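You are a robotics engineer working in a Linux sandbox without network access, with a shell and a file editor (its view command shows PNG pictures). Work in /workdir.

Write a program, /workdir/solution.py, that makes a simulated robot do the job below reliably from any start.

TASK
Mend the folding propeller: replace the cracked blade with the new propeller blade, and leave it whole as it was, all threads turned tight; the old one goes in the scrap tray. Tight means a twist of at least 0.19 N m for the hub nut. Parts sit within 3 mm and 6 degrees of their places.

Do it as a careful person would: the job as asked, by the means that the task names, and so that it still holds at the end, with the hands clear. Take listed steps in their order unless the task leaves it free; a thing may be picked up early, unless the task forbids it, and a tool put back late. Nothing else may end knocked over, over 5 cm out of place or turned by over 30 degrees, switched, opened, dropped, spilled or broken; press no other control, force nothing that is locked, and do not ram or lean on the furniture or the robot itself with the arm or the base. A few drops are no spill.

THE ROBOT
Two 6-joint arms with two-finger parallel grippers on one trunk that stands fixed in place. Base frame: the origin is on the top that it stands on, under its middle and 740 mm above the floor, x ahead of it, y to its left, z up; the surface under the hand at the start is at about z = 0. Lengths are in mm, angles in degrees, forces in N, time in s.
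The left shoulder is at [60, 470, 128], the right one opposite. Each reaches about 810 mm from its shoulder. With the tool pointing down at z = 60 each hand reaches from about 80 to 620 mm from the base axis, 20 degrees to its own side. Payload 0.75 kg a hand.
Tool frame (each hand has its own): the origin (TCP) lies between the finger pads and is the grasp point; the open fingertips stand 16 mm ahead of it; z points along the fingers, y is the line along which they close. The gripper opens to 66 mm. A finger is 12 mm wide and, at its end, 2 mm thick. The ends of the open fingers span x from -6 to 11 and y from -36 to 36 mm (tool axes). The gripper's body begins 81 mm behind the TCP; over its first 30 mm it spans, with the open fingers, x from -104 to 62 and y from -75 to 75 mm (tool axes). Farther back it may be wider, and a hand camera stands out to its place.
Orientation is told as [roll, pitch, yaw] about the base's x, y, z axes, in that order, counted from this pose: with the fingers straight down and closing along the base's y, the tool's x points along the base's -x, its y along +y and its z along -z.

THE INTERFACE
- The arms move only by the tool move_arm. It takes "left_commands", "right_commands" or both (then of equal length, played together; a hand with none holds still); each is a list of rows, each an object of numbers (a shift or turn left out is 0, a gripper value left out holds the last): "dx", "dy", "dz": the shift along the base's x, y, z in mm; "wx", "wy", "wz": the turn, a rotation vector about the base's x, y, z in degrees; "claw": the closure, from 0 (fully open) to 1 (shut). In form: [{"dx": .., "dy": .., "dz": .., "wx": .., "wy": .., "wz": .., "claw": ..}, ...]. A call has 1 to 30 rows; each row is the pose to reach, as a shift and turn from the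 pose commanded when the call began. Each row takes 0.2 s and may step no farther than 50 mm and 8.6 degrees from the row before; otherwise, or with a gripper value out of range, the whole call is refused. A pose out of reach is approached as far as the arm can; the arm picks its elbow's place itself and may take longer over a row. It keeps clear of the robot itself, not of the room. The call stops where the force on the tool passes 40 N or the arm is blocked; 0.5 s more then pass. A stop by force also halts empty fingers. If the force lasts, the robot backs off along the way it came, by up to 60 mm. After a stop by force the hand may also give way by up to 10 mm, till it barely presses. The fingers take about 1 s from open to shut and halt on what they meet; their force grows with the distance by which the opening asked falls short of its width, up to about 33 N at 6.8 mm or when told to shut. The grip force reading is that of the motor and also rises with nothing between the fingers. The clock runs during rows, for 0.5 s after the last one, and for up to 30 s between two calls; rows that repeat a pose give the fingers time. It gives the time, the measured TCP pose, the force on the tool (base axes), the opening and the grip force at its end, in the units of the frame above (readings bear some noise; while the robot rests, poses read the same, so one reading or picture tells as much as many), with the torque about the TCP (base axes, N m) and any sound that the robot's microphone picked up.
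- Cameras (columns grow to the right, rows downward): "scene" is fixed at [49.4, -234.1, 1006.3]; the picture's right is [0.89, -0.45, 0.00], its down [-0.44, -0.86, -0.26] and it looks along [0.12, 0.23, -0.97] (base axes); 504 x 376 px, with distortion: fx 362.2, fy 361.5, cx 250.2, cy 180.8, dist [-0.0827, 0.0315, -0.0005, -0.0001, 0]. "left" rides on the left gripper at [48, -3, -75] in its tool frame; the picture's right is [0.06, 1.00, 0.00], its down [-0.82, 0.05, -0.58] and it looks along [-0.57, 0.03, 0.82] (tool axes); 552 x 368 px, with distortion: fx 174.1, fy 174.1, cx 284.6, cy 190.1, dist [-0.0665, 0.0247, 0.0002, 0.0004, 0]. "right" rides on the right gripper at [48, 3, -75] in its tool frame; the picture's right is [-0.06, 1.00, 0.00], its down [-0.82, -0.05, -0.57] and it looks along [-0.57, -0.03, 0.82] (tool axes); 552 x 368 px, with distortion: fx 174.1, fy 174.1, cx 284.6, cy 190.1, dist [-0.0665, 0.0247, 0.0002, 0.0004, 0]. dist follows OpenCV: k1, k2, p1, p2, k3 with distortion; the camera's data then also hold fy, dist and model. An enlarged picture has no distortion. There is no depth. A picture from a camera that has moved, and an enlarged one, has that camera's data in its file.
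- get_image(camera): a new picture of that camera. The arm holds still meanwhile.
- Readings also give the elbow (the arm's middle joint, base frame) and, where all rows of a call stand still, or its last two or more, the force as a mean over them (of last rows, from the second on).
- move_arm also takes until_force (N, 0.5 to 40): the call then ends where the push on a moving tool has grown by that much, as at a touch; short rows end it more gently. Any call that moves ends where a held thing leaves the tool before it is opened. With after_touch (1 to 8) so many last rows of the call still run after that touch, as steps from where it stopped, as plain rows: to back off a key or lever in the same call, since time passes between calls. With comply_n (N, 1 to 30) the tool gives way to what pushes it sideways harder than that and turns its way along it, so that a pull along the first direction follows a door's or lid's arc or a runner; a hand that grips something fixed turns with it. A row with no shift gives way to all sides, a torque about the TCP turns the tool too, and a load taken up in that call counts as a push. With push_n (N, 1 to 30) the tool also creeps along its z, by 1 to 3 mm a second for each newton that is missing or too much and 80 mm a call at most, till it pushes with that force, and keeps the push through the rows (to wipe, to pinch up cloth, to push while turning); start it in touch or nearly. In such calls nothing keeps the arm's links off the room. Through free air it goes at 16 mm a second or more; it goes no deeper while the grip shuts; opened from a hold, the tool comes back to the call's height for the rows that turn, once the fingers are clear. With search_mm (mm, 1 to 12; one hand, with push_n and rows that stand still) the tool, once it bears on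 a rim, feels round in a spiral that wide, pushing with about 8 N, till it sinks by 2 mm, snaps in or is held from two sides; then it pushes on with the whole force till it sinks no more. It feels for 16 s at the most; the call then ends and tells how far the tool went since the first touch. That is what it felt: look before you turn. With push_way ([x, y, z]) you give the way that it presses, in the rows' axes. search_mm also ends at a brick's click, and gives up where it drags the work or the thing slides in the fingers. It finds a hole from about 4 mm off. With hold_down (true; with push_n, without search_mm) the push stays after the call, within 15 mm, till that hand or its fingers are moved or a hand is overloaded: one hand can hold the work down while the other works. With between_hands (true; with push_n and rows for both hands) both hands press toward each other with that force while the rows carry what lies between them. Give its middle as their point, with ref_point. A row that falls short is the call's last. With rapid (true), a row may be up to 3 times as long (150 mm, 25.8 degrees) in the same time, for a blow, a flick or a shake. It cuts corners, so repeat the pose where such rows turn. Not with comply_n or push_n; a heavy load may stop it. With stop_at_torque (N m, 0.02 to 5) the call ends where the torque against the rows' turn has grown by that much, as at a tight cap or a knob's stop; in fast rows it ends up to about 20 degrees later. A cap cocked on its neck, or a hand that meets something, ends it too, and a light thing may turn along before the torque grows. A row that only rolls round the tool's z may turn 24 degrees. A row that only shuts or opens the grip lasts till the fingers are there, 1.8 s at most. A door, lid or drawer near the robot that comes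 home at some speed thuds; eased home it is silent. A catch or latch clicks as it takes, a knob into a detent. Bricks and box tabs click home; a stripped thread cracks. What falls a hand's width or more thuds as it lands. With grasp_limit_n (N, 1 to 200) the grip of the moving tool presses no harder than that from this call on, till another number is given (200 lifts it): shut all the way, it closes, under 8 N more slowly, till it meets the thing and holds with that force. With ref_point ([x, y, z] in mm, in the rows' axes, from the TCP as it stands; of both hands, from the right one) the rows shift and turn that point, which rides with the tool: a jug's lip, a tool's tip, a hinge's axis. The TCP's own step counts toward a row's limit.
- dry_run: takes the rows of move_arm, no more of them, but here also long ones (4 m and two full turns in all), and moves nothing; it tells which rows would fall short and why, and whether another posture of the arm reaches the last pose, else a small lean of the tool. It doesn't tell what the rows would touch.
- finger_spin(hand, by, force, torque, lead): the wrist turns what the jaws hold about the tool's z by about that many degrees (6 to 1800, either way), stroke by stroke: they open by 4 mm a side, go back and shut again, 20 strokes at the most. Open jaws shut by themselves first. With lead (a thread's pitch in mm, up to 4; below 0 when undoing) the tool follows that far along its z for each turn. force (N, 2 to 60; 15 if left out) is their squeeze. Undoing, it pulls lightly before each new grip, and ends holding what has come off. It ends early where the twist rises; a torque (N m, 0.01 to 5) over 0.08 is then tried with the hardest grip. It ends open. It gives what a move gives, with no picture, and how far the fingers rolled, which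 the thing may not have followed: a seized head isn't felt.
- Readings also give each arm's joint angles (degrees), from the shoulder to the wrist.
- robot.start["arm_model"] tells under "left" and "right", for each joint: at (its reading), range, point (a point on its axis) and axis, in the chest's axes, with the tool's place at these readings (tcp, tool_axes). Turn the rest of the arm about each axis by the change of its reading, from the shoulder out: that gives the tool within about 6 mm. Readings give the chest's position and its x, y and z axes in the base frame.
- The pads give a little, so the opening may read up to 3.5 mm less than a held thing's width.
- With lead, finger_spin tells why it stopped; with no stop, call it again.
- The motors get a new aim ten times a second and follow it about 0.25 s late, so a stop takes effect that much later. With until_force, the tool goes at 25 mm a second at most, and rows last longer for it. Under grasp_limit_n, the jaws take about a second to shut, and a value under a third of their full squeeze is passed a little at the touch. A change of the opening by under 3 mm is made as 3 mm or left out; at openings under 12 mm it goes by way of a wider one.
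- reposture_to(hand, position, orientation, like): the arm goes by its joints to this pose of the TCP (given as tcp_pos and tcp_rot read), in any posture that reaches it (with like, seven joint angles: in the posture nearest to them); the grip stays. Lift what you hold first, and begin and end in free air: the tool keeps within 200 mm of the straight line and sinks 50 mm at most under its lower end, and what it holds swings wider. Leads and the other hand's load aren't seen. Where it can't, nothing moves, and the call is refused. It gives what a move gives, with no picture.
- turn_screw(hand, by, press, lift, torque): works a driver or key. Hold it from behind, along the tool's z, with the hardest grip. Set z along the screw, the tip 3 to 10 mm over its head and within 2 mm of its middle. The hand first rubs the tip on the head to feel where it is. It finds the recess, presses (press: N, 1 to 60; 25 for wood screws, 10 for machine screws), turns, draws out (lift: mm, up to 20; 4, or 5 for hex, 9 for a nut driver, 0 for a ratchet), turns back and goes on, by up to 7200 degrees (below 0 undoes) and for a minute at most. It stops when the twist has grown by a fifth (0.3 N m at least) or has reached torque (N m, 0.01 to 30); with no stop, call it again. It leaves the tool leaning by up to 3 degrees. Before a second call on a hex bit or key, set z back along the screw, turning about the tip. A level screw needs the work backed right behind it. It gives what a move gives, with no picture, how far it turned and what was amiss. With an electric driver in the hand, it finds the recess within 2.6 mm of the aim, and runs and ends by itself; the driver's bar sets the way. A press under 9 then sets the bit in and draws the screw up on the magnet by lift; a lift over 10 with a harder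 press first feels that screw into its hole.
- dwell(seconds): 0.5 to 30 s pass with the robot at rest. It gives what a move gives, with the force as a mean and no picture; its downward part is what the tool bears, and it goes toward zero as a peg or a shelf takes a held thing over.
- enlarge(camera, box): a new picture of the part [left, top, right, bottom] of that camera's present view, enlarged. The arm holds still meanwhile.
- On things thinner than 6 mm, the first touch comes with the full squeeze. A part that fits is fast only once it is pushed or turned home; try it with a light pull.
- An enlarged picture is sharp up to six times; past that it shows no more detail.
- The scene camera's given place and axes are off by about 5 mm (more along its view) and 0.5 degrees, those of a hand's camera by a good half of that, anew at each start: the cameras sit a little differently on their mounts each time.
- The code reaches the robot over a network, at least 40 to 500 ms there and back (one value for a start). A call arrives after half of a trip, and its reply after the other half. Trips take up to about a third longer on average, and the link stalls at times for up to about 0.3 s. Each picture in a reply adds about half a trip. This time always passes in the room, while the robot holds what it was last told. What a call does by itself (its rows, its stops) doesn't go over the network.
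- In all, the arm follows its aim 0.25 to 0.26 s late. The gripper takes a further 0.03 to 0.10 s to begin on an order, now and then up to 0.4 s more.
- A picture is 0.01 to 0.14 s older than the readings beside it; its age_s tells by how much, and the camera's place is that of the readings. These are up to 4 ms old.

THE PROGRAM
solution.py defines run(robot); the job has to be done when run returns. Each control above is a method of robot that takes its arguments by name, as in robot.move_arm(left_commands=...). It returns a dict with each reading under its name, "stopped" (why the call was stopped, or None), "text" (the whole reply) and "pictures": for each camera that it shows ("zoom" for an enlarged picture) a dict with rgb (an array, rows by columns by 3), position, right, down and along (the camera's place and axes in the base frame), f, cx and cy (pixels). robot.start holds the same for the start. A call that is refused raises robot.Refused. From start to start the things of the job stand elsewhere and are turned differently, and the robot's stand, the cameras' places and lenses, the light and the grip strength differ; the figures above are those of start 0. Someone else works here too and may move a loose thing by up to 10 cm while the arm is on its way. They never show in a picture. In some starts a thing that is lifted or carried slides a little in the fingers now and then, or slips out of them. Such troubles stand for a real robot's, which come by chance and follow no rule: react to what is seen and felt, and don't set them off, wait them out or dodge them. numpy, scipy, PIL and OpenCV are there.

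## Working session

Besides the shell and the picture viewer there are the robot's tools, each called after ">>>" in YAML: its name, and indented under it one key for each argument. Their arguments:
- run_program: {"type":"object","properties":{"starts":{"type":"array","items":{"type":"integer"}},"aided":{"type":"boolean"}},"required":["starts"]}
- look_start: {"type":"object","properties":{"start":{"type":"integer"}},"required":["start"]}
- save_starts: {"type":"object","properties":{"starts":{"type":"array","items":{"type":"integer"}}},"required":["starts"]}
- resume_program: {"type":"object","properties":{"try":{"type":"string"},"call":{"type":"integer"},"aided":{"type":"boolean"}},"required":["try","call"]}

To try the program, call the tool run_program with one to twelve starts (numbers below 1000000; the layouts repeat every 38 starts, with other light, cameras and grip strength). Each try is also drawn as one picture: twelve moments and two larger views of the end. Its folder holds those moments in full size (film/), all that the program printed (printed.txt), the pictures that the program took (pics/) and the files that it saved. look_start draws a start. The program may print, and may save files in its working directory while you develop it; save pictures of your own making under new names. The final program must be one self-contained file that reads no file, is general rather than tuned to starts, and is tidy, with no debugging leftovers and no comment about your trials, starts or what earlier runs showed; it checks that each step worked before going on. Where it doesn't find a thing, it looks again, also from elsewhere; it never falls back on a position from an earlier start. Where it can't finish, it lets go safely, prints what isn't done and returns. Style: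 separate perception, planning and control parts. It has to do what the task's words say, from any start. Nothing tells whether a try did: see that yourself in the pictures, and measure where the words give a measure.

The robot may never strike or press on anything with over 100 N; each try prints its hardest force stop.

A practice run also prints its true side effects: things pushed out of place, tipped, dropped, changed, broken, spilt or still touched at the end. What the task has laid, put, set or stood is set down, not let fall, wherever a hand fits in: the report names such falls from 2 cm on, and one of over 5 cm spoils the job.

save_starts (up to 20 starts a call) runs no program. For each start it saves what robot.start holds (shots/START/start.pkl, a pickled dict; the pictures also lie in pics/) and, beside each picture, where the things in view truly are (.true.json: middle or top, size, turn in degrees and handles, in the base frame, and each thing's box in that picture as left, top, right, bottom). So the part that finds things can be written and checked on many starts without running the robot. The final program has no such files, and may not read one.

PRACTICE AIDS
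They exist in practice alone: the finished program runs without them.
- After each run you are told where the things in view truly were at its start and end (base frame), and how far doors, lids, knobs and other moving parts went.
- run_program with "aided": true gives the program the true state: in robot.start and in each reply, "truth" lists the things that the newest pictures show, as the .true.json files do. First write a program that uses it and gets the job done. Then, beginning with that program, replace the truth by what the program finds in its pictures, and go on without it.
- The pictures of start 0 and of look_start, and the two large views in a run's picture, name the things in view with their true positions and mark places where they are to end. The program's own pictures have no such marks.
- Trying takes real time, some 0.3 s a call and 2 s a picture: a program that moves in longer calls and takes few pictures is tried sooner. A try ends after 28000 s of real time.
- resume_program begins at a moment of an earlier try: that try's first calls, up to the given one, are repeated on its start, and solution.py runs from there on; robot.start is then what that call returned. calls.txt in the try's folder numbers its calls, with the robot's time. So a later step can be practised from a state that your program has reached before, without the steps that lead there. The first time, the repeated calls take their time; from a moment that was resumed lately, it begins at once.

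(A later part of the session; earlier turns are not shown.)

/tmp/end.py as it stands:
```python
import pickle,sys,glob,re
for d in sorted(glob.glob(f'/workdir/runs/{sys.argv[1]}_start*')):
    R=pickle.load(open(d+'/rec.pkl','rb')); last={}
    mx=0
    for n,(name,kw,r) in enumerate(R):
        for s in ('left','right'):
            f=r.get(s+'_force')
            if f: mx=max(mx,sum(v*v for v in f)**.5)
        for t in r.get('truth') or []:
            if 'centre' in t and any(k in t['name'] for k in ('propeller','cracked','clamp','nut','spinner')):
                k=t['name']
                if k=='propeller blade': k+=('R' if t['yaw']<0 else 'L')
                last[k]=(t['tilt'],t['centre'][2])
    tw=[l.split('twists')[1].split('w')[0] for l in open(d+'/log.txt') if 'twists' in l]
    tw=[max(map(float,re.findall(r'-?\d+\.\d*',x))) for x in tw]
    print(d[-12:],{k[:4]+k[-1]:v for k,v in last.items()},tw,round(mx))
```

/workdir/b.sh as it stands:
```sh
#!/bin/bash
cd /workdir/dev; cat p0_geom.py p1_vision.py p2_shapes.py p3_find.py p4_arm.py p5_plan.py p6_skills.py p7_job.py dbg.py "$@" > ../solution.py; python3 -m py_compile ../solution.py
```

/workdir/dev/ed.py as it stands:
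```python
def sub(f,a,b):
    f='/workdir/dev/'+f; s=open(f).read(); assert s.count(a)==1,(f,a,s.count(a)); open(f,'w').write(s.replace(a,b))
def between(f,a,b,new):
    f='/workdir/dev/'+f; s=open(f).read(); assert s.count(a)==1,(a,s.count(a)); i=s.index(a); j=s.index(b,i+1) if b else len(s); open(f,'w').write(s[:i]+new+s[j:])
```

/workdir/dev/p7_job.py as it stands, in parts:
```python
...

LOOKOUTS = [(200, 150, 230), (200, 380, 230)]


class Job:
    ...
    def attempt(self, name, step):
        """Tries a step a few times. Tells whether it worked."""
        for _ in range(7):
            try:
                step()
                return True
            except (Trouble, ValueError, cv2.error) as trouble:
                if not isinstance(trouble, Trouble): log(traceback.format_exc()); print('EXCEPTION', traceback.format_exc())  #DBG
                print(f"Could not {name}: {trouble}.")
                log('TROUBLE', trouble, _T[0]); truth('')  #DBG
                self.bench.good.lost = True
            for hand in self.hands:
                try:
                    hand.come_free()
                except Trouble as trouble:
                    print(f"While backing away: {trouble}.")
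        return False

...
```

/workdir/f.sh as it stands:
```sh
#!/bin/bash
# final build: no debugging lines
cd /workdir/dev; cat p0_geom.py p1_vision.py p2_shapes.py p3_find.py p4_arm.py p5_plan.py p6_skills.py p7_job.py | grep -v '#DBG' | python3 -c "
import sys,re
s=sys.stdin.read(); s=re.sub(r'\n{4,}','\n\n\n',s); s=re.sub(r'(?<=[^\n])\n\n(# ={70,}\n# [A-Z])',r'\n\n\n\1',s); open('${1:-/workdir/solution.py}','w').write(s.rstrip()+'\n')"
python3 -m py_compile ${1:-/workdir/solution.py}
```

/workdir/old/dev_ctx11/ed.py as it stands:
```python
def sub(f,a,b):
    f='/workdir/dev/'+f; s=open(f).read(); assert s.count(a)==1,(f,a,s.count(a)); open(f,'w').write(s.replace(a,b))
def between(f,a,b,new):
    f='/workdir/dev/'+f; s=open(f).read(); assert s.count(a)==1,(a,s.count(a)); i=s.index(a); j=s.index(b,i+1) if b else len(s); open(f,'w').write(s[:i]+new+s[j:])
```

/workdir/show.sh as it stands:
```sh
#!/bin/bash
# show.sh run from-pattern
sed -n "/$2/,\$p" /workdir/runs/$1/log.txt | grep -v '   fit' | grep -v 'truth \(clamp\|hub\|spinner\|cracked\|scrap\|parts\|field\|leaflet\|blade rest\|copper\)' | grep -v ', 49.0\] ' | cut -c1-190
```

```bash
cd /workdir; python3 /tmp/end.py 051; ./show.sh 051_start163 'fit the new' | grep -v press | head -150
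```

```text
051_start142 {'propR': (0, 49.0), 'propL': (0, 49.0), 'clamr': (0, 57.0), 'spinr': (0, 85.0), 'crace': (0, 8.0), 'hub t': (0, 69.0)} [0.12, 0.43] 32
051_start143 {'propL': (0, 49.0), 'clamr': (0, 57.0), 'spinr': (0, 85.0), 'crace': (0, 8.0), 'hub t': (0, 69.0), 'propR': (0, 49.0)} [0.12, 0.16, 0.34, 0.42] 33
051_start157 {'propL': (0, 49.0), 'clamr': (0, 57.0), 'spinr': (0, 85.0), 'crace': (0, 8.0), 'hub t': (0, 69.0), 'propR': (0, 49.0)} [0.11, 0.32, 0.39] 27
051_start160 {'propL': (0, 49.0), 'clamr': (180, 57.0), 'spinr': (0, 85.0), 'crace': (0, 8.0), 'hub t': (0, 69.0), 'propR': (0, 49.0)} [0.11, 0.36] 29
051_start162 {'propR': (0, 49.0), 'propL': (0, 49.0), 'clamr': (0, 57.0), 'spinr': (0, 85.0), 'crace': (0, 8.0), 'hub t': (0, 69.0)} [0.08, 0.48] 29
051_start163 {'propR': (0, 49.0), 'propL': (0, 49.0), 'clamr': (0, 57.0), 'spinr': (0, 85.0), 'crace': (0, 8.0), 'hub t': (0, 69.0)} [0.11, 0.44] 26
051_start164 {'propR': (0, 49.0), 'propL': (0, 49.0), 'clamr': (0, 57.0), 'spinr': (0, 85.0), 'crace': (0, 8.0), 'hub t': (0, 69.0)} [0.11, 0.48] 24
051_start165 {'propR': (0, 49.0), 'propL': (0, 49.0), 'clamr': (0, 57.0), 'spinr': (0, 85.0), 'crace': (177, 6.0), 'hub t': (0, 69.0)} [0.12, 0.46] 24
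051_start166 {'propR': (0, 49.0), 'propL': (0, 49.0), 'clamr': (0, 57.0), 'spinr': (0, 85.0), 'crace': (0, 8.0), 'hub t': (0, 69.0)} [0.15, 0.41] 28
051_start167 {'propL': (0, 49.0), 'clamr': (0, 57.0), 'spinr': (0, 85.0), 'crace': (0, 8.0), 'hub t': (0, 69.0), 'propR': (0, 49.0)} [0.1, 0.41] 29
051_start168 {'propL': (0, 49.0), 'clamr': (0, 57.0), 'spinr': (0, 85.0), 'crace': (0, 8.0), 'hub t': (0, 69.0), 'propR': (0, 49.0)} [0.09, 0.42] 29
051_start169 {'propL': (0, 49.0), 'clamr': (0, 57.0), 'spinr': (0, 85.0), 'crace': (0, 8.0), 'hub t': (0, 69.0), 'propR': (0, 49.0)} [0.13, 0.4] 24
#186 ===== fit the new blade 340.30
#188 find new blade [0.97, 0.96, 0.96, 0.96, 0.52, 0.5]
#188    truth propeller blade [132.0, 295.0, 28.0] -5.00 0
#191 find new blade [0.96, 0.94, 0.93, 0.93, 0.53, 0.49]
#191    truth propeller blade [132.0, 295.0, 28.0] -5.00 0
#191 grip new blade left [20.5  0.  17.5  0.   0.   0. ] [ 65.65 298.1   19.73  -0.48  -1.61  -4.77] 23.31
#194 find new blade [0.93, 0.9, 0.89, 0.89, 0.54, 0.43]
#194    truth propeller blade [132.0, 295.0, 28.0] -5.00 0
#198 close new blade [ 65.24 298.92  23.19  -0.48   0.27  -5.24] [ 0.57  0.78 -1.02 -0.1  -0.14  0.03] 0.97 359 [0.04 0.03 0.26 0.34 0.14 0.05]
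#202 shut on new blade left [ 86.43 296.4   41.08  -0.9    0.31  -5.24] F [1.4, -7.5, 0.6] T [0.35, 0.01, -0.03] w 17.60 g 33.40 t 376.90
#205 load new blade [21.41 -0.21 18.69 -0.21 -0.25 -0.54] [ 0.17 -0.21  0.69  0.21 -0.21 -0.54] 0.95 280 [0.03 0.03 0.13 0.3  0.09 0.05]
#206 DROP ('new blade', 1, 'carry', 0.09) [ 65.15 295.43  85.14  -2.31  -0.17  -4.8 ]
#209 TROUBLE the held thing left the tool 386.20
#209    truth propeller blade [128.0, 274.0, 28.0] -22.00 0
#217 find new blade [0.89, 0.86, 0.83, 0.81, 0.73, 0.71, 0.49, 0.48, 0.46]
#217    truth propeller blade [128.0, 274.0, 28.0] -22.00 0
#222 uprightness 0.90 189 0.62 125
#222    truth propeller blade [128.0, 274.0, 28.0] -22.00 0
#222 grip new blade left [20.5  0.  17.5  0.   0.   0. ] [ 65.93 299.73  19.32  -0.57  -2.02 -22.14] 23.15
#225 find new blade [0.96, 0.91, 0.88, 0.87, 0.67, 0.67, 0.51, 0.42, 0.4]
#225    truth propeller blade [128.0, 274.0, 28.0] -22.00 0
#229 close new blade [ 65.66 300.57  23.29  -0.58   0.17 -22.84] [ 0.45  0.39 -0.35 -0.4  -0.08 -0.03] 0.96 358 [0.04 0.03 0.24 0.32 0.18 0.05]
#233 shut on new blade left [ 83.54 293.05  38.64  -0.38   0.36 -22.46] F [1.8, 0.1, 0.6] T [-0.33, 0.02, 0.01] w 16.60 g 32.80 t 433.90
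#236 load new blade [19.3   0.04 16.2   0.08 -0.45  0.06] [ 0.    0.04  0.73 -0.12 -0.27 -0.32] 0.97 281 [0.03 0.03 0.12 0.3  0.08 0.05]
#237 STOPPED move_arm stopped in row 10 (left hand): the held thing left the tool; the commanded pose is now the measured one
#237 heard: thud
#238 TROUBLE the left arm did not get there: stopped in row 10 (left hand): the held thing left the tool; the commanded pose is now the measured one 441.70
#238    truth propeller blade [122.0, 206.0, 9.0] -24.00 17
#244 find new blade [0.86, 0.85, 0.73, 0.71, 0.59, 0.58, 0.47, 0.43, 0.43]
#244    truth propeller blade [122.0, 206.0, 9.0] -24.00 17
#248 uprightness 0.86 185 0.69 144
#248    truth propeller blade [122.0, 206.0, 9.0] -24.00 17
#248 grip new blade left [20.5  0.  17.5  0.   0.   0. ] [ 60.98 233.67  11.16  -0.44   2.4  -25.35] 6.19
#251 find new blade [0.85, 0.84, 0.71, 0.69, 0.54, 0.53, 0.47, 0.47, 0.45]
#251    truth propeller blade [122.0, 206.0, 9.0] -24.00 17
#255 close new blade [ 58.44 236.01  10.44  -2.19   2.6  -25.29] [ 0.26  0.18 -1.28 -2.01  0.59  0.03] 0.76 282 [0.05 0.06 0.25 0.44 0.23 0.07]
#261 shut on new blade left [ 78.09 227.58  27.46  -2.92   2.56 -25.36] F [-1.3, -1.1, -5.4] T [-0.29, -0.05, 0.04] w 0.00 g 25.70 t 480.90
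#261 TROUBLE the new blade is not in the fingers 480.90
#261    truth propeller blade [125.0, 212.0, 4.0] -25.00 0
#269 find new blade [0.82, 0.8, 0.72, 0.7, 0.61, 0.61, 0.48, 0.47, 0.46]
#269    truth propeller blade [125.0, 212.0, 4.0] -25.00 0
#273 uprightness 0.86 188 0.53 115
#273    truth propeller blade [125.0, 212.0, 4.0] -25.00 0
#273 grip new blade left [20.5  0.  17.5  0.   0.   0. ] [ 63.72 242.22   0.18  -0.22   0.4  -25.66] 15.12
#276 find new blade [0.8, 0.79, 0.61, 0.61, 0.47, 0.46, 0.46, 0.44, 0.42]
#276    truth propeller blade [125.0, 212.0, 4.0] -25.00 0
#280 close new blade [ 63.49 242.29  -0.33  -0.31   0.1  -25.83] [ 0.43  0.08 -1.78 -0.58 -0.46 -0.09] 0.83 307 [0.06 0.05 0.19 0.37 0.21 0.05]
#283 STOPPED move_arm stopped in row 5 (left hand): the force on the tool passed its limit at 40 N (the readings are from after the 
#284 TROUBLE the left arm did not get there: stopped in row 5 (left hand): the force on the tool passed its limit at 40 N (the readings are from after the stop); the commanded pose is now th
#284    truth propeller blade [125.0, 212.0, 4.0] -25.00 0
#292 find new blade [0.8, 0.78, 0.7, 0.68, 0.58, 0.57, 0.47, 0.47, 0.46]
#292    truth propeller blade [125.0, 212.0, 4.0] -25.00 0
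#296 uprightness 0.97 208 0.71 155
#296    truth propeller blade [125.0, 212.0, 4.0] -25.00 0
#296 grip new blade left [20.5  0.  17.5  0.   0.   0. ] [ 63.71 242.36  -0.1    0.02  -0.12 -25.56] 15.09
#299 find new blade [0.8, 0.79, 0.62, 0.62, 0.47, 0.46, 0.45, 0.45, 0.42]
#299    truth propeller blade [125.0, 212.0, 4.0] -25.00 0
#303 close new blade [ 63.37 242.28  -0.37  -0.58   0.19 -25.72] [ 0.37  0.11 -2.14 -0.88 -0.28  0.06] 0.91 337 [0.04 0.05 0.19 0.38 0.21 0.05]
#307 shut on new blade left [ 83.3  233.2   16.81  -0.56  -0.   -25.7 ] F [1.5, -0.7, -0.6] T [-0.22, 0.08, 0.04] w 18.00 g 32.60 t 571.70
#310 load new blade [21.98  0.11 17.7   0.2   0.1   0.2 ] [ 0.09  0.11  0.51  0.17 -0.09  0.17] 0.90 265 [0.03 0.04 0.12 0.35 0.09 0.06]
#311 STOPPED move_arm stopped in row 10 (left hand): the held thing left the tool; the commanded pose is now the measured one
#311 heard: thud
#312 TROUBLE the left arm did not get there: stopped in row 10 (left hand): the held thing left the tool; the commanded pose is now the measured one 579.60
#312    truth propeller blade [124.0, 167.0, 8.0] 4.00 173
#312    truth propeller blade [201.0, 93.0, 42.0] 62.00 7
#318 bearing [ 0.37 -1.42  1.26  0.02  0.66  0.32] 0.40 246 [0.1  0.19 0.35 0.18 0.29 0.06]
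#318 find new blade [0.74, 0.72, 0.71, 0.65, 0.65, 0.63, 0.58, 0.57, 0.49]
#318    truth propeller blade [124.0, 167.0, 8.0] 4.00 173
#318    truth propeller blade [201.0, 93.0, 42.0] 62.00 7
#322 uprightness 0.66 142 0.98 199
#322    truth propeller blade [124.0, 167.0, 8.0] 4.00 173
#322    truth propeller blade [201.0, 93.0, 42.0] 62.00 7
#322 grip new blade left [  0.08   0.    18.4    0.   -20.     0.  ] [ 50.26 157.39  11.26   0.45   0.21   3.71] 0.00
#325 find new blade [0.8, 0.77, 0.6, 0.6, 0.47, 0.46, 0.46, 0.45, 0.4]
#325    truth propeller blade [124.0, 167.0, 8.0] 4.00 173
#325    truth propeller blade [201.0, 93.0, 42.0] 62.00 7
#329 close new blade [ 52.24 158.34  13.5   -0.3    7.5    4.38] [ 0.42  0.27  1.27 -0.09  0.2   0.09] 0.93 349 [0.09 0.04 0.19 0.44 0.11 0.08]
#335 shut on new blade left [ 54.91 157.81  31.64  -1.04 -12.56   4.29] F [-0.7, 0.1, 2.1] T [0.15, -0.16, 0.05] w 19.80 g 32.90 t 618.80
#338 load new blade [ 6.1   0.24 18.39 -1.44 20.29 -1.02] [-0.4   0.24  1.27 -0.57  0.24 -0.34] 0.88 205 [0.16 0.08 0.42 0.54 0.14 0.23]
#338 turnover [333.04 158.52   0.     0.     0.    89.87] 11.63 76
#341 over left [332.54 216.84 174.13   2.27  84.01  93.48] F [2.2, -1.4, 5.5] T [0.34, -0.01, 0.13] w 19.80 g 32.80 t 633.20
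#341    truth propeller blade [318.0, 187.0, 100.0] -99.00 74
#341    truth propeller blade [200.0, 93.0, 42.0] 62.00 7
#345 laid left [333.05 327.99  29.35  -1.14  -0.48  89.73] F [-9.1, 5.6, -0.2] T [-0.24, -0.25, 0.01] w 19.10 g 5.60 t 643.80
#345    truth propeller blade [293.0, 260.0, 10.0] -113.00 4
#345    truth propeller blade [200.0, 93.0, 42.0] 62.00 7
#360 find new blade [0.86, 0.84, 0.71, 0.71, 0.61, 0.57, 0.53, 0.43, 0.41]
#360    truth propeller blade [292.0, 258.0, 4.0] -113.00 0
#360    truth propeller blade [200.0, 93.0, 42.0] 62.00 7
#364 uprightness 1.00 227 0.78 177
#364    truth propeller blade [292.0, 258.0, 4.0] -113.00 0
#364    truth propeller blade [200.0, 93.0, 42.0] 62.00 7
#364 grip new blade left [20.5  0.  17.5  0.   0.   0. ] [ 330.96  318.76    3.78    0.55    0.31 -113.4 ] 0.10
#367 find new blade [0.85, 0.84, 0.74, 0.68, 0.65, 0.64, 0.45, 0.45, 0.44]
#367    truth propeller blade [292.0, 258.0, 4.0] -113.00 0
#367    truth propeller blade [200.0, 93.0, 42.0] 62.00 7
#371 close new blade [ 333.42  318.96    1.63   -0.08   -0.15 -113.19] [ 0.51 -0.2  -2.25 -0.31  0.41  0.01] 0.90 334 [0.05 0.05 0.21 0.19 0.36 0.05]
#379 shut on new blade left [ 324.85  300.23   20.24    0.17   -0.16 -112.86] F [-1.8, 1.0, 0.9] T [0.07, 0.04, -0.03] w 17.30 g 33.00 t 706.50
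#382 load new blade [20.98  0.02 19.82  0.51 -0.26  0.04] [ 0.34  0.02  1.26  0.26 -0.27 -0.3 ] 0.90 265 [0.03 0.04 0.13 0.36 0.1  0.05]
#385 load new blade [20.78 -0.   20.72  0.75 -1.12  0.01] [-0.2  -0.02  0.9   0.23 -0.86 -0.02] 0.79 234 [0.05 0.05 0.2  0.45 0.2  0.08]
#385 bearing [ 0.4   1.52 -1.07  0.06 -0.58  0.19] 0.97 572 [0.04 0.14 0.1  0.22 0.08 0.05]
#388 load new blade [20.77 -0.06 20.63  1.03 -1.5  -0.22] [-0.01 -0.05 -0.09  0.28 -0.38 -0.22] 0.76 224 [0.06 0.05 0.2  0.47 0.27 0.12]
#388 bearing [-0.   -0.14  0.24 -0.02  0.04  0.07] 0.98 557 [0.03 0.12 0.07 0.18 0.06 0.05]
#391 load new blade [20.81 -0.   20.64  0.55 -0.71  0.09] [ 0.05  0.05  0.01 -0.48  0.79  0.3 ] 0.73 216 [0.06 0.05 0.21 0.49 0.19 0.08]
#391 bearing [ 0.   -0.01  0.37 -0.05 -0.06 -0.2 ] 0.98 555 [0.03 0.11 0.07 0.17 0.07 0.05]
#400 load new blade [20.76  0.01 20.61  0.52 -0.65  0.06] [-0.05  0.02 -0.03 -0.03  0.06 -0.02] 0.76 223 [0.06 0.04 0.2  0.46 0.21 0.09]
#400 bearing [0.16 0.08 0.4  0.02 0.03 0.18] 0.99 560 [0.03 0.11 0.07 0.17 0.07 0.05]
#400 line up [ 1.    1.54 -1.12 -0.12 -0.41 -0.2 ]
#408 load new blade [20.71 -0.01 20.47  0.65 -1.89 -0.41] [-0.05 -0.03 -0.14  0.12 -1.24 -0.47] 0.71 210 [0.06 0.05 0.2  0.49 0.21 0.11]
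#408 bearing [ 0.07 -0.01 -0.35  0.07 -0.04  0.24] 0.99 557 [0.03 0.11 0.07 0.17 0.07 0.05]
#408 line up [ 0.83  0.97 -1.52  1.05 -0.37 -0.69]
#416 load new blade [20.68 -0.   20.57  0.6  -1.36 -0.31] [-0.03  0.01  0.1  -0.04  0.52  0.09] 0.73 217 [0.06 0.05 0.21 0.48 0.22 0.11]
#416 bearing [-0.04  0.12 -0.02 -0.01  0.01 -0.35] 0.98 557 [0.03 0.11 0.07 0.17 0.07 0.05]
#416 line up [ 0.75  1.51 -1.49  0.86 -0.49  0.62]
#424 load new blade [20.7   0.   20.55  0.46 -0.32  0.05] [ 0.02  0.01 -0.02 -0.15  1.04  0.36] 0.77 225 [0.06 0.05 0.2  0.46 0.19 0.08]
#424 bearing [-0.22 -0.21 -0.06 -0.04  0.03  0.02] 0.98 554 [0.03 0.11 0.07 0.17 0.07 0.05]
#424 line up [ 0.18  1.09 -1.1  -0.17 -0.03  0.07]
#427 load new blade [20.8  -0.   19.93  0.34  0.64  0.04] [ 0.09 -0.01 -0.62 -0.11  0.96 -0.02] 0.67 196 [0.07 0.05 0.21 0.48 0.28 0.11]
#427 bearing [ 0.26 -0.1   0.17 -0.07 -0.08  0.04] 0.98 546 [0.03 0.1  0.06 0.16 0.06 0.04]
#427 slid left [167.11 -50.87  74.39   0.49   0.23 -89.89] F [3.3, -17.7, 2.1] T [0.3, 0.02, -0.02] w 17.30 g 32.70 t 761.30
#427    miss [ 0.38 -0.11  5.45 -0.87  0.15 -0.21]
#428    miss [-0.13 -0.12  0.64  0.15  0.09  0.12]
#433 bearing [-0.14  0.09  0.84 -0.03  0.   -0.04] 0.94 558 [0.03 0.08 0.07 0.13 0.06 0.04]
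#433 seat new blade (45.0,) [ 0.02 -0.32 45.66 -0.19  0.03 -0.22] 0.79 284
#433 wing [-0.01 -0.58  0.44  0.06 -0.35 -0.21] 0.87 137
#433 ===== keep the good blade in its place 769.90
#436 bearing [-0.61 -1.03 -0.27  0.15  0.16 -0.03] 0.83 488 [0.08 0.24 0.38 0.18 0.18 0.06]
#438 bearing [-0.87  0.86  0.33 -0.27 -0.18  0.05] 0.83 725 [0.04 0.13 0.14 0.14 0.07 0.04]
#438 seat good blade (np.float64(45.0), np.float64(51.0), np.float64(57.0)) [ 0.14  0.06 46.4  -0.2  -0.21  0.43] 0.48 137
#438 wing [0. 0. 0. 0. 0. 0.] 0.00 0
#441 bearing [ 0.26 -1.05  0.18  0.48  0.23 -0.11] 0.71 449 [0.08 0.09 0.23 0.13 0.22 0.05]
#441 find good blade [0.87, 0.85, 0.84, 0.83, 0.76, 0.76, 0.55, 0.49, 0.48]
#441    truth propeller blade [200.0, 93.0, 42.0] 62.00 7
#445 uprightness 0.81 175 0.43 90
#445    truth propeller blade [200.0, 93.0, 42.0] 62.00 7
#445 grip good blade right [20.5  0.  17.5  0.   0.   0. ] [168.35  20.09  43.43  -0.84   3.88  62.87] 16.99
#449 bearing [-1.03 -1.14  0.15  0.13 -0.36 -0.18] 0.87 342 [0.08 0.25 0.29 0.38 0.16 0.08]
#449 find good blade [0.92, 0.89, 0.89, 0.86, 0.74, 0.73, 0.49, 0.48, 0.47]
#449    truth propeller blade [200.0, 93.0, 42.0] 62.00 7
#453 close good blade [167.59  21.41  46.93   0.2    7.01  61.9 ] [-0.09 -0.55 -0.34 -0.86 -1.49  0.12] 0.86 322 [0.04 0.06 0.25 0.27 0.41 0.1 ]
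#459 shut on good blade right [178.22  41.54  58.62   0.12   7.31  62.03] F [4.2, 13.5, 3.0] T [-0.41, 0.02, 0.06] w 17.60 g 32.80 t 820.70
#462 load good blade [21.03 -0.02 14.5  -0.16 -0.3  -0.07] [-0.06 -0.02  0.01 -0.06  0.   -0.19] 0.85 251 [0.04 0.04 0.14 0.42 0.09 0.05]
#465 load good blade [20.99 -0.12 14.85 -0.08 -0.34 -0.16] [-0.05 -0.1   0.35  0.08 -0.04 -0.09] 0.96 283 [0.04 0.05 0.2  0.46 0.11 0.06]
#465 bearing [-0.05 -0.02 -0.68 -0.11  0.11  0.07] 0.98 560 [0.03 0.13 0.09 0.2  0.07 0.04]
#468 load good blade [20.98 -0.16 14.85  0.15 -0.34 -0.2 ] [-0.01 -0.03  0.    0.22  0.01 -0.04] 0.95 282 [0.05 0.05 0.2  0.46 0.11 0.06]
#468 bearing [-0.07  0.04  0.42  0.02 -0.07 -0.05] 0.98 555 [0.03 0.12 0.08 0.19 0.07 0.04]
#471 load good blade [20.97 -0.22 14.84  0.59 -0.26 -0.27] [-0.01 -0.06 -0.02  0.44  0.07 -0.07] 0.92 271 [0.05 0.05 0.2  0.46 0.11 0.06]
#471 bearing [0.08 0.17 0.22 0.03 0.08 0.01] 0.99 556 [0.03 0.11 0.07 0.17 0.06 0.04]
#478 load good blade [20.96 -0.23 14.73  0.67 -0.07 -0.29] [-0.02 -0.01 -0.1   0.08  0.19 -0.01] 0.89 264 [0.06 0.05 0.21 0.5  0.11 0.06]
#478 bearing [-0.11 -0.06 -0.59 -0.08 -0.09 -0.04] 0.98 549 [0.03 0.11 0.07 0.17 0.06 0.04]
```

```bash
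cd /workdir/dev; python3 - <<'E'
from ed import *
sub('p7_job.py','''        for _ in range(7):
            try:
                step()''','''        for _ in range(ATTEMPTS):
            try:
                step()''')
sub('p7_job.py','''LOOKOUTS = [(200, 150, 230), (200, 380, 230)]
''','''LOOKOUTS = [(200, 150, 230), (200, 380, 230)]
ATTEMPTS = 9
''')
E
cd ..; ./f.sh /tmp/final.py; wc /tmp/final.py; awk 'length>120{print FILENAME": "FNR": "length}' /tmp/final.py; python3 -m pyflakes /tmp/final.py 2>&1 | head; python3 - <<'E'
import ast,re,collections
s=open('/tmp/final.py').read(); t=ast.parse(s)
names=set()
for n in ast.walk(t):
    if isinstance(n,(ast.FunctionDef,ast.ClassDef)): names.add(n.name)
    if isinstance(n,ast.Name) and isinstance(n.ctx,ast.Store): names.add(n.id)
    if isinstance(n,ast.Attribute) and isinstance(n.ctx,ast.Store): names.add(n.attr)
    if isinstance(n,ast.arg): names.add(n.arg)
c=collections.Counter(re.findall(r'\w+',s))
print([n for n in names if c[n]<2])
for f in ast.walk(t):
    if isinstance(f,ast.FunctionDef):
        st={n.id for n in ast.walk(f) if isinstance(n,ast.Name) and isinstance(n.ctx,ast.Store)}|{a.arg for a in f.args.args}
        ld={n.id for n in ast.walk(f) if isinstance(n,ast.Name) and isinstance(n.ctx,ast.Load)}
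        u=st-ld-{'_','self'}
        if u: print(f.name,u)
        ld-=st
und={n.id for n in ast.walk(t) if isinstance(n,ast.Name) and isinstance(n.ctx,ast.Load)}-names-set(dir(__builtins__))
print(und)
E
grep -n "log(\|keep(\|truth\|st(self\|DBG\|imwrite\|open(" /tmp/final.py
```

```text
 2048 11771 97995 /tmp/final.py
python3.13: No module named pyflakes
[]
line {'eye'}
{'trouble', 'refusal', 'product', 'Rotation', 'suppress', 'copy', 'cv2', 'np', 'namedtuple'}
129:    logs = np.log(rgb + 6.0)
276:        kept = self.keep(points) if self.keep else slice(None)
898:        """Takes a measured pose of the tool as the truth, and puts the readings' error down to the joints."""
1636:    def easiest(self, places):
1828:    def nearest(self, place):
```

```bash
cd /workdir; ./b.sh; rm -rf /tmp/off/04*; df -h /workdir | tail -1
```

```text
/dev/vda        252G   51G   31G  63% /
```

>>> run_program:
  starts: [170,171,172,173,174,175,176,177,178,179,180,181]
  aided: true

```text
start 170: the program ran to its end; ended at 698 s after 476 calls; force stops 0; side effects: none; picture: runs/052_start170/film.png
truly, at the start (base frame, mm): propeller blade middle [308.0, 436.0, 28.0], turned 13.0 degrees; propeller blade middle [215.0, 203.0, 49.0], turned 90.0 degrees; clamp bar middle [215.0, 100.0, 57.0], turned -90.0 degrees; spinner middle [215.0, 100.0, 85.0], turned -90.0 degrees; cracked blade middle [215.0, -3.0, 49.0], turned -90.0 degrees; scrap tray top [213.0, -131.0, 4.0], turned -114.0 degrees; field case middle [570.0, -330.0, 38.0], turned -90.0 degrees; blade rest middle [306.0, 435.0, 12.0], turned -77.0 degrees; parts bin middle [550.0, 440.0, 30.0], turned -90.0 degrees; leaflet middle [476.0, 96.0, 133.0], turned -83.0 degrees; parts bin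 middle [550.0, 610.0, 30.0], turned -90.0 degrees; scrap tray middle [213.0, -131.0, 14.0], turned -114.0 degrees
truly, at the end (base frame, mm): propeller blade middle [215.0, -3.0, 49.0], turned -90.0 degrees; propeller blade middle [215.0, 203.0, 49.0], turned 90.0 degrees; clamp bar middle [215.0, 100.0, 57.0], turned -90.0 degrees; spinner middle [215.0, 100.0, 85.0], turned -90.0 degrees; cracked blade middle [215.0, -131.0, 8.0], turned -24.0 degrees; scrap tray top [213.0, -131.0, 4.0], turned -114.0 degrees; blade rest middle [306.0, 435.0, 12.0], turned -77.0 degrees; parts bin middle [550.0, 440.0, 30.0], turned -90.0 degrees; field case middle [570.0, -330.0, 38.0], turned -90.0 degrees; parts bin middle [550.0, 610.0, 30.0], turned -90.0 degrees; leaflet middle [476.0, 96.0, 133.0], turned -83.0 degrees; scrap tray middle [213.0, -131.0, 14.0], turned -114.0 degrees
The propeller is mended.

start 171: the program ran to its end; ended at 598 s after 459 calls; force stops 0; side effects: none; picture: runs/052_start171/film.png
truly, at the start (base frame, mm): propeller blade middle [257.0, 375.0, 28.0], turned 1.0 degrees; propeller blade middle [165.0, 203.0, 49.0], turned 90.0 degrees; clamp bar middle [165.0, 100.0, 57.0], turned -90.0 degrees; spinner middle [165.0, 100.0, 85.0], turned -90.0 degrees; cracked blade middle [165.0, -3.0, 49.0], turned -90.0 degrees; scrap tray top [196.0, -237.0, 4.0], turned -81.0 degrees; field case middle [520.0, -330.0, 38.0], turned -90.0 degrees; blade rest middle [255.0, 375.0, 12.0], turned -89.0 degrees; scrap tray middle [196.0, -237.0, 14.0], turned -81.0 degrees; leaflet middle [506.0, 84.0, 133.0], turned -87.0 degrees; parts bin middle [500.0, 440.0, 30.0], turned -90.0 degrees
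truly, at the end (base frame, mm): propeller blade middle [165.0, -3.0, 49.0], turned -90.0 degrees; propeller blade middle [165.0, 203.0, 49.0], turned 90.0 degrees; clamp bar middle [166.0, 100.0, 57.0], turned -90.0 degrees; spinner middle [165.0, 100.0, 85.0], turned -90.0 degrees; cracked blade middle [198.0, -231.0, 8.0], turned -172.0 degrees; scrap tray top [196.0, -237.0, 4.0], turned -81.0 degrees; blade rest middle [255.0, 375.0, 12.0], turned -89.0 degrees; parts bin middle [500.0, 440.0, 30.0], turned -90.0 degrees; field case middle [520.0, -330.0, 38.0], turned -90.0 degrees; parts bin middle [500.0, 610.0, 30.0], turned -90.0 degrees; scrap tray middle [196.0, -237.0, 14.0], turned -81.0 degrees
The propeller is mended.

start 172: the program ran to its end; ended at 583 s after 481 calls; force stops 0; side effects: none; picture: runs/052_start172/film.png
truly, at the start (base frame, mm): propeller blade middle [187.0, 342.0, 28.0], turned 17.0 degrees; propeller blade middle [215.0, 153.0, 49.0], turned 90.0 degrees; clamp bar middle [215.0, 50.0, 57.0], turned -90.0 degrees; spinner middle [215.0, 50.0, 85.0], turned -90.0 degrees; cracked blade middle [215.0, -53.0, 49.0], turned -90.0 degrees; scrap tray top [219.0, -286.0, 4.0], turned -105.0 degrees; leaflet middle [468.0, 44.0, 133.0], turned -104.0 degrees; scrap tray middle [219.0, -286.0, 14.0], turned -105.0 degrees; blade rest middle [185.0, 342.0, 12.0], turned -73.0 degrees; parts bin middle [550.0, 390.0, 30.0], turned -90.0 degrees; field case middle [570.0, -380.0, 38.0], turned -90.0 degrees; copper link middle [-20.0, -150.0, 8.0], turned -90.0 degrees
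truly, at the end (base frame, mm): propeller blade middle [215.0, -53.0, 49.0], turned -90.0 degrees; propeller blade middle [215.0, 153.0, 49.0], turned 90.0 degrees; clamp bar middle [215.0, 50.0, 57.0], turned -90.0 degrees; spinner middle [215.0, 50.0, 85.0], turned -90.0 degrees; cracked blade middle [219.0, -275.0, 8.0], turned 165.0 degrees; scrap tray top [219.0, -286.0, 4.0], turned -105.0 degrees; parts bin middle [550.0, 560.0, 30.0], turned -90.0 degrees; blade rest middle [185.0, 342.0, 12.0], turned -73.0 degrees; parts bin middle [550.0, 390.0, 30.0], turned -90.0 degrees; field case middle [570.0, -380.0, 38.0], turned -90.0 degrees; scrap tray middle [219.0, -286.0, 14.0], turned -105.0 degrees
The propeller is mended.

start 173: the program ran to its end; ended at 682 s after 485 calls; force stops 0; side effects: none; picture: runs/052_start173/film.png
truly, at the start (base frame, mm): propeller blade middle [201.0, 331.0, 28.0], turned 24.0 degrees; propeller blade middle [165.0, 103.0, 49.0], turned 90.0 degrees; clamp bar middle [165.0, 0.0, 57.0], turned -90.0 degrees; spinner middle [165.0, 0.0, 85.0], turned -90.0 degrees; cracked blade middle [165.0, -103.0, 49.0], turned -90.0 degrees; scrap tray top [169.0, -260.0, 4.0], turned -78.0 degrees; leaflet middle [434.0, 3.0, 133.0], turned -82.0 degrees; blade rest middle [199.0, 331.0, 12.0], turned -66.0 degrees; scrap tray middle [169.0, -260.0, 14.0], turned -78.0 degrees; parts bin middle [500.0, 340.0, 30.0], turned -90.0 degrees; field case middle [520.0, -430.0, 38.0], turned -90.0 degrees
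truly, at the end (base frame, mm): propeller blade middle [165.0, -103.0, 49.0], turned -90.0 degrees; propeller blade middle [165.0, 103.0, 49.0], turned 90.0 degrees; clamp bar middle [165.0, 0.0, 57.0], turned -90.0 degrees; spinner middle [165.0, 0.0, 85.0], turned -90.0 degrees; cracked blade middle [169.0, -258.0, 8.0], turned -169.0 degrees; scrap tray top [170.0, -260.0, 4.0], turned -78.0 degrees; field case middle [520.0, -430.0, 38.0], turned -90.0 degrees; parts bin middle [500.0, 510.0, 30.0], turned -90.0 degrees; parts bin middle [500.0, 340.0, 30.0], turned -90.0 degrees; blade rest middle [199.0, 331.0, 12.0], turned -66.0 degrees; scrap tray middle [170.0, -260.0, 14.0], turned -78.0 degrees
The propeller is mended.

start 174: the program ran to its end; ended at 676 s after 489 calls; force stops 0; side effects: none; picture: runs/052_start174/film.png
truly, at the start (base frame, mm): propeller blade middle [167.0, 231.0, 28.0], turned -15.0 degrees; propeller blade middle [215.0, 53.0, 49.0], turned 90.0 degrees; clamp bar middle [215.0, -50.0, 57.0], turned -90.0 degrees; spinner middle [215.0, -50.0, 85.0], turned -90.0 degrees; cracked blade middle [215.0, -153.0, 49.0], turned -90.0 degrees; scrap tray top [295.0, -371.0, 4.0], turned -61.0 degrees; blade rest middle [165.0, 232.0, 12.0], turned -105.0 degrees; scrap tray middle [295.0, -371.0, 14.0], turned -61.0 degrees; leaflet middle [574.0, -17.0, 133.0], turned -101.0 degrees; copper link middle [-20.0, -250.0, 8.0], turned -90.0 degrees; parts bin middle [550.0, 290.0, 30.0], turned -90.0 degrees
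truly, at the end (base frame, mm): propeller blade middle [215.0, -153.0, 49.0], turned -90.0 degrees; propeller blade middle [215.0, 53.0, 49.0], turned 90.0 degrees; clamp bar middle [215.0, -50.0, 57.0], turned -90.0 degrees; hub nut middle [215.0, -50.0, 69.0], turned -145.0 degrees; spinner middle [215.0, -50.0, 85.0], turned -90.0 degrees; cracked blade middle [292.0, -368.0, 8.0], turned -151.0 degrees; scrap tray top [295.0, -371.0, 4.0], turned -61.0 degrees; scrap tray middle [295.0, -371.0, 14.0], turned -61.0 degrees; field case middle [570.0, -480.0, 38.0], turned -90.0 degrees; parts bin middle [550.0, 460.0, 30.0], turned -90.0 degrees; parts bin middle [550.0, 290.0, 30.0], turned -90.0 degrees; blade rest middle [165.0, 232.0, 12.0], turned -105.0 degrees
The propeller is mended.

start 175: the program ran to its end; ended at 724 s after 548 calls; force stops 0; side effects: none; picture: runs/052_start175/film.png
truly, at the start (base frame, mm): propeller blade middle [210.0, 275.0, 28.0], turned 34.0 degrees; propeller blade middle [165.0, 103.0, 49.0], turned 90.0 degrees; clamp bar middle [165.0, 0.0, 57.0], turned -90.0 degrees; spinner middle [165.0, 0.0, 85.0], turned -90.0 degrees; cracked blade middle [165.0, -103.0, 49.0], turned -90.0 degrees; scrap tray top [151.0, -243.0, 4.0], turned -64.0 degrees; leaflet middle [517.0, 24.0, 133.0], turned -82.0 degrees; blade rest middle [208.0, 274.0, 12.0], turned -56.0 degrees; scrap tray middle [151.0, -243.0, 14.0], turned -64.0 degrees; parts bin middle [500.0, 340.0, 30.0], turned -90.0 degrees; field case middle [520.0, -430.0, 38.0], turned -90.0 degrees
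truly, at the end (base frame, mm): propeller blade middle [165.0, -102.0, 49.0], turned -90.0 degrees; propeller blade middle [165.0, 103.0, 49.0], turned 90.0 degrees; clamp bar middle [166.0, 0.0, 57.0], turned -90.0 degrees; spinner middle [165.0, 0.0, 85.0], turned -89.0 degrees; cracked blade middle [148.0, -240.0, 8.0], turned -154.0 degrees; scrap tray top [151.0, -243.0, 4.0], turned -64.0 degrees; field case middle [520.0, -430.0, 38.0], turned -90.0 degrees; parts bin middle [500.0, 340.0, 30.0], turned -90.0 degrees; blade rest middle [208.0, 274.0, 12.0], turned -56.0 degrees; scrap tray middle [151.0, -243.0, 14.0], turned -64.0 degrees
The propeller is mended.

start 176: the program ran to its end; ended at 756 s after 558 calls; force stops 0; side effects: none; picture: runs/052_start176/film.png
truly, at the start (base frame, mm): propeller blade middle [227.0, 340.0, 28.0], turned 38.0 degrees; propeller blade middle [215.0, 153.0, 49.0], turned 90.0 degrees; clamp bar middle [215.0, 50.0, 57.0], turned -90.0 degrees; spinner middle [215.0, 50.0, 85.0], turned -90.0 degrees; cracked blade middle [215.0, -53.0, 49.0], turned -90.0 degrees; scrap tray top [202.0, -266.0, 4.0], turned -118.0 degrees; blade rest middle [225.0, 339.0, 12.0], turned -52.0 degrees; scrap tray middle [202.0, -266.0, 14.0], turned -118.0 degrees; leaflet middle [554.0, 74.0, 133.0], turned -80.0 degrees; parts bin middle [550.0, 390.0, 30.0], turned -90.0 degrees; copper link middle [-20.0, -150.0, 8.0], turned -90.0 degrees
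truly, at the end (base frame, mm): propeller blade middle [215.0, -53.0, 49.0], turned -90.0 degrees; propeller blade middle [215.0, 153.0, 49.0], turned 90.0 degrees; clamp bar middle [216.0, 50.0, 57.0], turned -90.0 degrees; spinner middle [215.0, 50.0, 85.0], turned -90.0 degrees; cracked blade middle [204.0, -263.0, 8.0], turned -29.0 degrees; scrap tray top [202.0, -266.0, 4.0], turned -118.0 degrees; blade rest middle [225.0, 339.0, 12.0], turned -52.0 degrees; parts bin middle [550.0, 560.0, 30.0], turned -90.0 degrees; parts bin middle [550.0, 390.0, 30.0], turned -90.0 degrees; field case middle [570.0, -380.0, 38.0], turned -90.0 degrees; scrap tray middle [202.0, -266.0, 14.0], turned -118.0 degrees
Could not fit the clamp bar: the clamp bar is not where it was.
The propeller is mended.

start 177: the program ran to its end; ended at 717 s after 502 calls; force stops 0; side effects: none; picture: runs/052_start177/film.png
truly, at the start (base frame, mm): propeller blade middle [162.0, 309.0, 28.0], turned 24.0 degrees; propeller blade middle [215.0, 103.0, 49.0], turned 90.0 degrees; clamp bar middle [215.0, 0.0, 57.0], turned -90.0 degrees; spinner middle [215.0, 0.0, 85.0], turned -90.0 degrees; cracked blade middle [215.0, -103.0, 49.0], turned -90.0 degrees; scrap tray top [202.0, -215.0, 4.0], turned -97.0 degrees; scrap tray middle [202.0, -215.0, 14.0], turned -97.0 degrees; leaflet middle [558.0, 12.0, 133.0], turned -100.0 degrees; blade rest middle [161.0, 308.0, 12.0], turned -66.0 degrees; parts bin middle [550.0, 340.0, 30.0], turned -90.0 degrees; copper link middle [-20.0, -200.0, 8.0], turned -90.0 degrees; field case middle [570.0, -430.0, 38.0], turned -90.0 degrees
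truly, at the end (base frame, mm): propeller blade middle [215.0, -103.0, 49.0], turned -90.0 degrees; propeller blade middle [215.0, 103.0, 49.0], turned 90.0 degrees; clamp bar middle [215.0, -1.0, 57.0], turned -90.0 degrees; spinner middle [215.0, 0.0, 85.0], turned -91.0 degrees; cracked blade middle [203.0, -210.0, 8.0], turned -7.0 degrees; scrap tray top [202.0, -215.0, 4.0], turned -97.0 degrees; parts bin middle [550.0, 510.0, 30.0], turned -90.0 degrees; field case middle [570.0, -430.0, 38.0], turned -90.0 degrees; blade rest middle [161.0, 308.0, 12.0], turned -66.0 degrees; parts bin middle [550.0, 340.0, 30.0], turned -90.0 degrees; scrap tray middle [202.0, -215.0, 14.0], turned -97.0 degrees
The propeller is mended.

start 178: the program ran to its end; ended at 716 s after 449 calls; force stops 0; side effects: none; picture: runs/052_start178/film.png
truly, at the start (base frame, mm): propeller blade middle [247.0, 288.0, 28.0], turned 3.0 degrees; propeller blade middle [215.0, 153.0, 49.0], turned 90.0 degrees; clamp bar middle [215.0, 50.0, 57.0], turned -90.0 degrees; spinner middle [215.0, 50.0, 85.0], turned -90.0 degrees; cracked blade middle [215.0, -53.0, 49.0], turned -90.0 degrees; scrap tray top [305.0, -289.0, 4.0], turned -84.0 degrees; leaflet middle [514.0, 40.0, 133.0], turned -83.0 degrees; blade rest middle [245.0, 288.0, 12.0], turned -87.0 degrees; scrap tray middle [305.0, -289.0, 14.0], turned -84.0 degrees; parts bin middle [550.0, 390.0, 30.0], turned -90.0 degrees; field case middle [570.0, -380.0, 38.0], turned -90.0 degrees; copper link middle [-20.0, -150.0, 8.0], turned -90.0 degrees
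truly, at the end (base frame, mm): propeller blade middle [215.0, -53.0, 49.0], turned -90.0 degrees; propeller blade middle [215.0, 153.0, 49.0], turned 90.0 degrees; clamp bar middle [215.0, 50.0, 57.0], turned -90.0 degrees; spinner middle [215.0, 50.0, 85.0], turned -90.0 degrees; cracked blade middle [304.0, -290.0, 8.0], turned -175.0 degrees; scrap tray top [306.0, -289.0, 4.0], turned -84.0 degrees; scrap tray middle [306.0, -289.0, 14.0], turned -84.0 degrees; blade rest middle [245.0, 288.0, 12.0], turned -87.0 degrees; parts bin middle [550.0, 390.0, 30.0], turned -90.0 degrees; parts bin middle [550.0, 560.0, 30.0], turned -90.0 degrees; field case middle [570.0, -380.0, 38.0], turned -90.0 degrees
The propeller is mended.

start 179: the program ran to its end; ended at 640 s after 494 calls; force stops 0; side effects: none; picture: runs/052_start179/film.png
truly, at the start (base frame, mm): propeller blade middle [277.0, 382.0, 28.0], turned 5.0 degrees; propeller blade middle [215.0, 153.0, 49.0], turned 90.0 degrees; clamp bar middle [215.0, 50.0, 57.0], turned -90.0 degrees; spinner middle [215.0, 50.0, 85.0], turned -90.0 degrees; cracked blade middle [215.0, -53.0, 49.0], turned -90.0 degrees; scrap tray top [305.0, -270.0, 4.0], turned -82.0 degrees; leaflet middle [431.0, 50.0, 133.0], turned -102.0 degrees; blade rest middle [275.0, 382.0, 12.0], turned -85.0 degrees; scrap tray middle [305.0, -270.0, 14.0], turned -82.0 degrees; parts bin middle [550.0, 390.0, 30.0], turned -90.0 degrees
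truly, at the end (base frame, mm): propeller blade middle [215.0, -53.0, 49.0], turned -90.0 degrees; propeller blade middle [215.0, 153.0, 49.0], turned 90.0 degrees; clamp bar middle [215.0, 50.0, 57.0], turned -91.0 degrees; spinner middle [215.0, 50.0, 85.0], turned -90.0 degrees; cracked blade middle [304.0, -269.0, 8.0], turned 8.0 degrees; scrap tray top [305.0, -270.0, 4.0], turned -82.0 degrees; blade rest middle [275.0, 382.0, 12.0], turned -85.0 degrees; scrap tray middle [305.0, -270.0, 14.0], turned -82.0 degrees; parts bin middle [550.0, 390.0, 30.0], turned -90.0 degrees; parts bin middle [550.0, 560.0, 30.0], turned -90.0 degrees; field case middle [570.0, -380.0, 38.0], turned -90.0 degrees
Could not fit the clamp bar: the clamp bar is not where it was.
The propeller is mended.

start 180: the program ran to its end; ended at 1004 s after 592 calls; force stops 0; side effects: none; picture: runs/052_start180/film.png
truly, at the start (base frame, mm): propeller blade middle [263.0, 398.0, 28.0], turned -18.0 degrees; propeller blade middle [215.0, 203.0, 49.0], turned 90.0 degrees; clamp bar middle [215.0, 100.0, 57.0], turned -90.0 degrees; spinner middle [215.0, 100.0, 85.0], turned -90.0 degrees; cracked blade middle [215.0, -3.0, 49.0], turned -90.0 degrees; scrap tray top [195.0, -254.0, 4.0], turned -64.0 degrees; field case middle [570.0, -330.0, 38.0], turned -90.0 degrees; blade rest middle [261.0, 399.0, 12.0], turned -108.0 degrees; scrap tray middle [195.0, -254.0, 14.0], turned -64.0 degrees; leaflet middle [403.0, 84.0, 133.0], turned -85.0 degrees; parts bin middle [550.0, 440.0, 30.0], turned -90.0 degrees; parts bin middle [550.0, 610.0, 30.0], turned -90.0 degrees
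truly, at the end (base frame, mm): propeller blade middle [215.0, -3.0, 49.0], turned -90.0 degrees; propeller blade middle [215.0, 203.0, 49.0], turned 90.0 degrees; clamp bar middle [215.0, 100.0, 57.0], turned -90.0 degrees; spinner middle [215.0, 100.0, 85.0], turned -90.0 degrees; cracked blade middle [195.0, -245.0, 8.0], turned -154.0 degrees; scrap tray top [195.0, -254.0, 4.0], turned -64.0 degrees; blade rest middle [261.0, 399.0, 12.0], turned -108.0 degrees; parts bin middle [550.0, 440.0, 30.0], turned -90.0 degrees; field case middle [570.0, -330.0, 38.0], turned -90.0 degrees; parts bin middle [550.0, 610.0, 30.0], turned -90.0 degrees; scrap tray middle [195.0, -254.0, 14.0], turned -64.0 degrees; leaflet middle [403.0, 84.0, 133.0], turned -85.0 degrees
Could not take the clamp bar off: the left arm did not get there: stopped in row 8 (left hand): the held thing left the tool; the commanded pose is now the measured one.
The propeller is mended.

start 181: the program ran to its end; ended at 616 s after 458 calls; force stops 0; side effects: none; picture: runs/052_start181/film.png
truly, at the start (base frame, mm): propeller blade middle [146.0, 313.0, 28.0], turned 16.0 degrees; propeller blade middle [165.0, 153.0, 49.0], turned 90.0 degrees; clamp bar middle [165.0, 50.0, 57.0], turned -90.0 degrees; spinner middle [165.0, 50.0, 85.0], turned -90.0 degrees; cracked blade middle [165.0, -53.0, 49.0], turned -90.0 degrees; scrap tray top [245.0, -279.0, 4.0], turned -115.0 degrees; leaflet middle [514.0, 61.0, 133.0], turned -79.0 degrees; scrap tray middle [245.0, -279.0, 14.0], turned -115.0 degrees; blade rest middle [145.0, 313.0, 12.0], turned -74.0 degrees; parts bin middle [500.0, 390.0, 30.0], turned -90.0 degrees
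truly, at the end (base frame, mm): propeller blade middle [165.0, -53.0, 49.0], turned -90.0 degrees; propeller blade middle [165.0, 153.0, 49.0], turned 90.0 degrees; clamp bar middle [166.0, 50.0, 57.0], turned -90.0 degrees; spinner middle [165.0, 50.0, 85.0], turned -91.0 degrees; cracked blade middle [247.0, -278.0, 8.0], turned -25.0 degrees; scrap tray top [245.0, -279.0, 4.0], turned -115.0 degrees; field case middle [520.0, -380.0, 38.0], turned -90.0 degrees; parts bin middle [500.0, 390.0, 30.0], turned -90.0 degrees; parts bin middle [500.0, 560.0, 30.0], turned -90.0 degrees; scrap tray middle [245.0, -279.0, 14.0], turned -115.0 degrees; blade rest middle [145.0, 313.0, 12.0], turned -74.0 degrees
Could not fit the clamp bar: the left arm did not get there: stopped in row 6 (left hand): the held thing left the tool; the commanded pose is now the measured one.
The propeller is mended.
```

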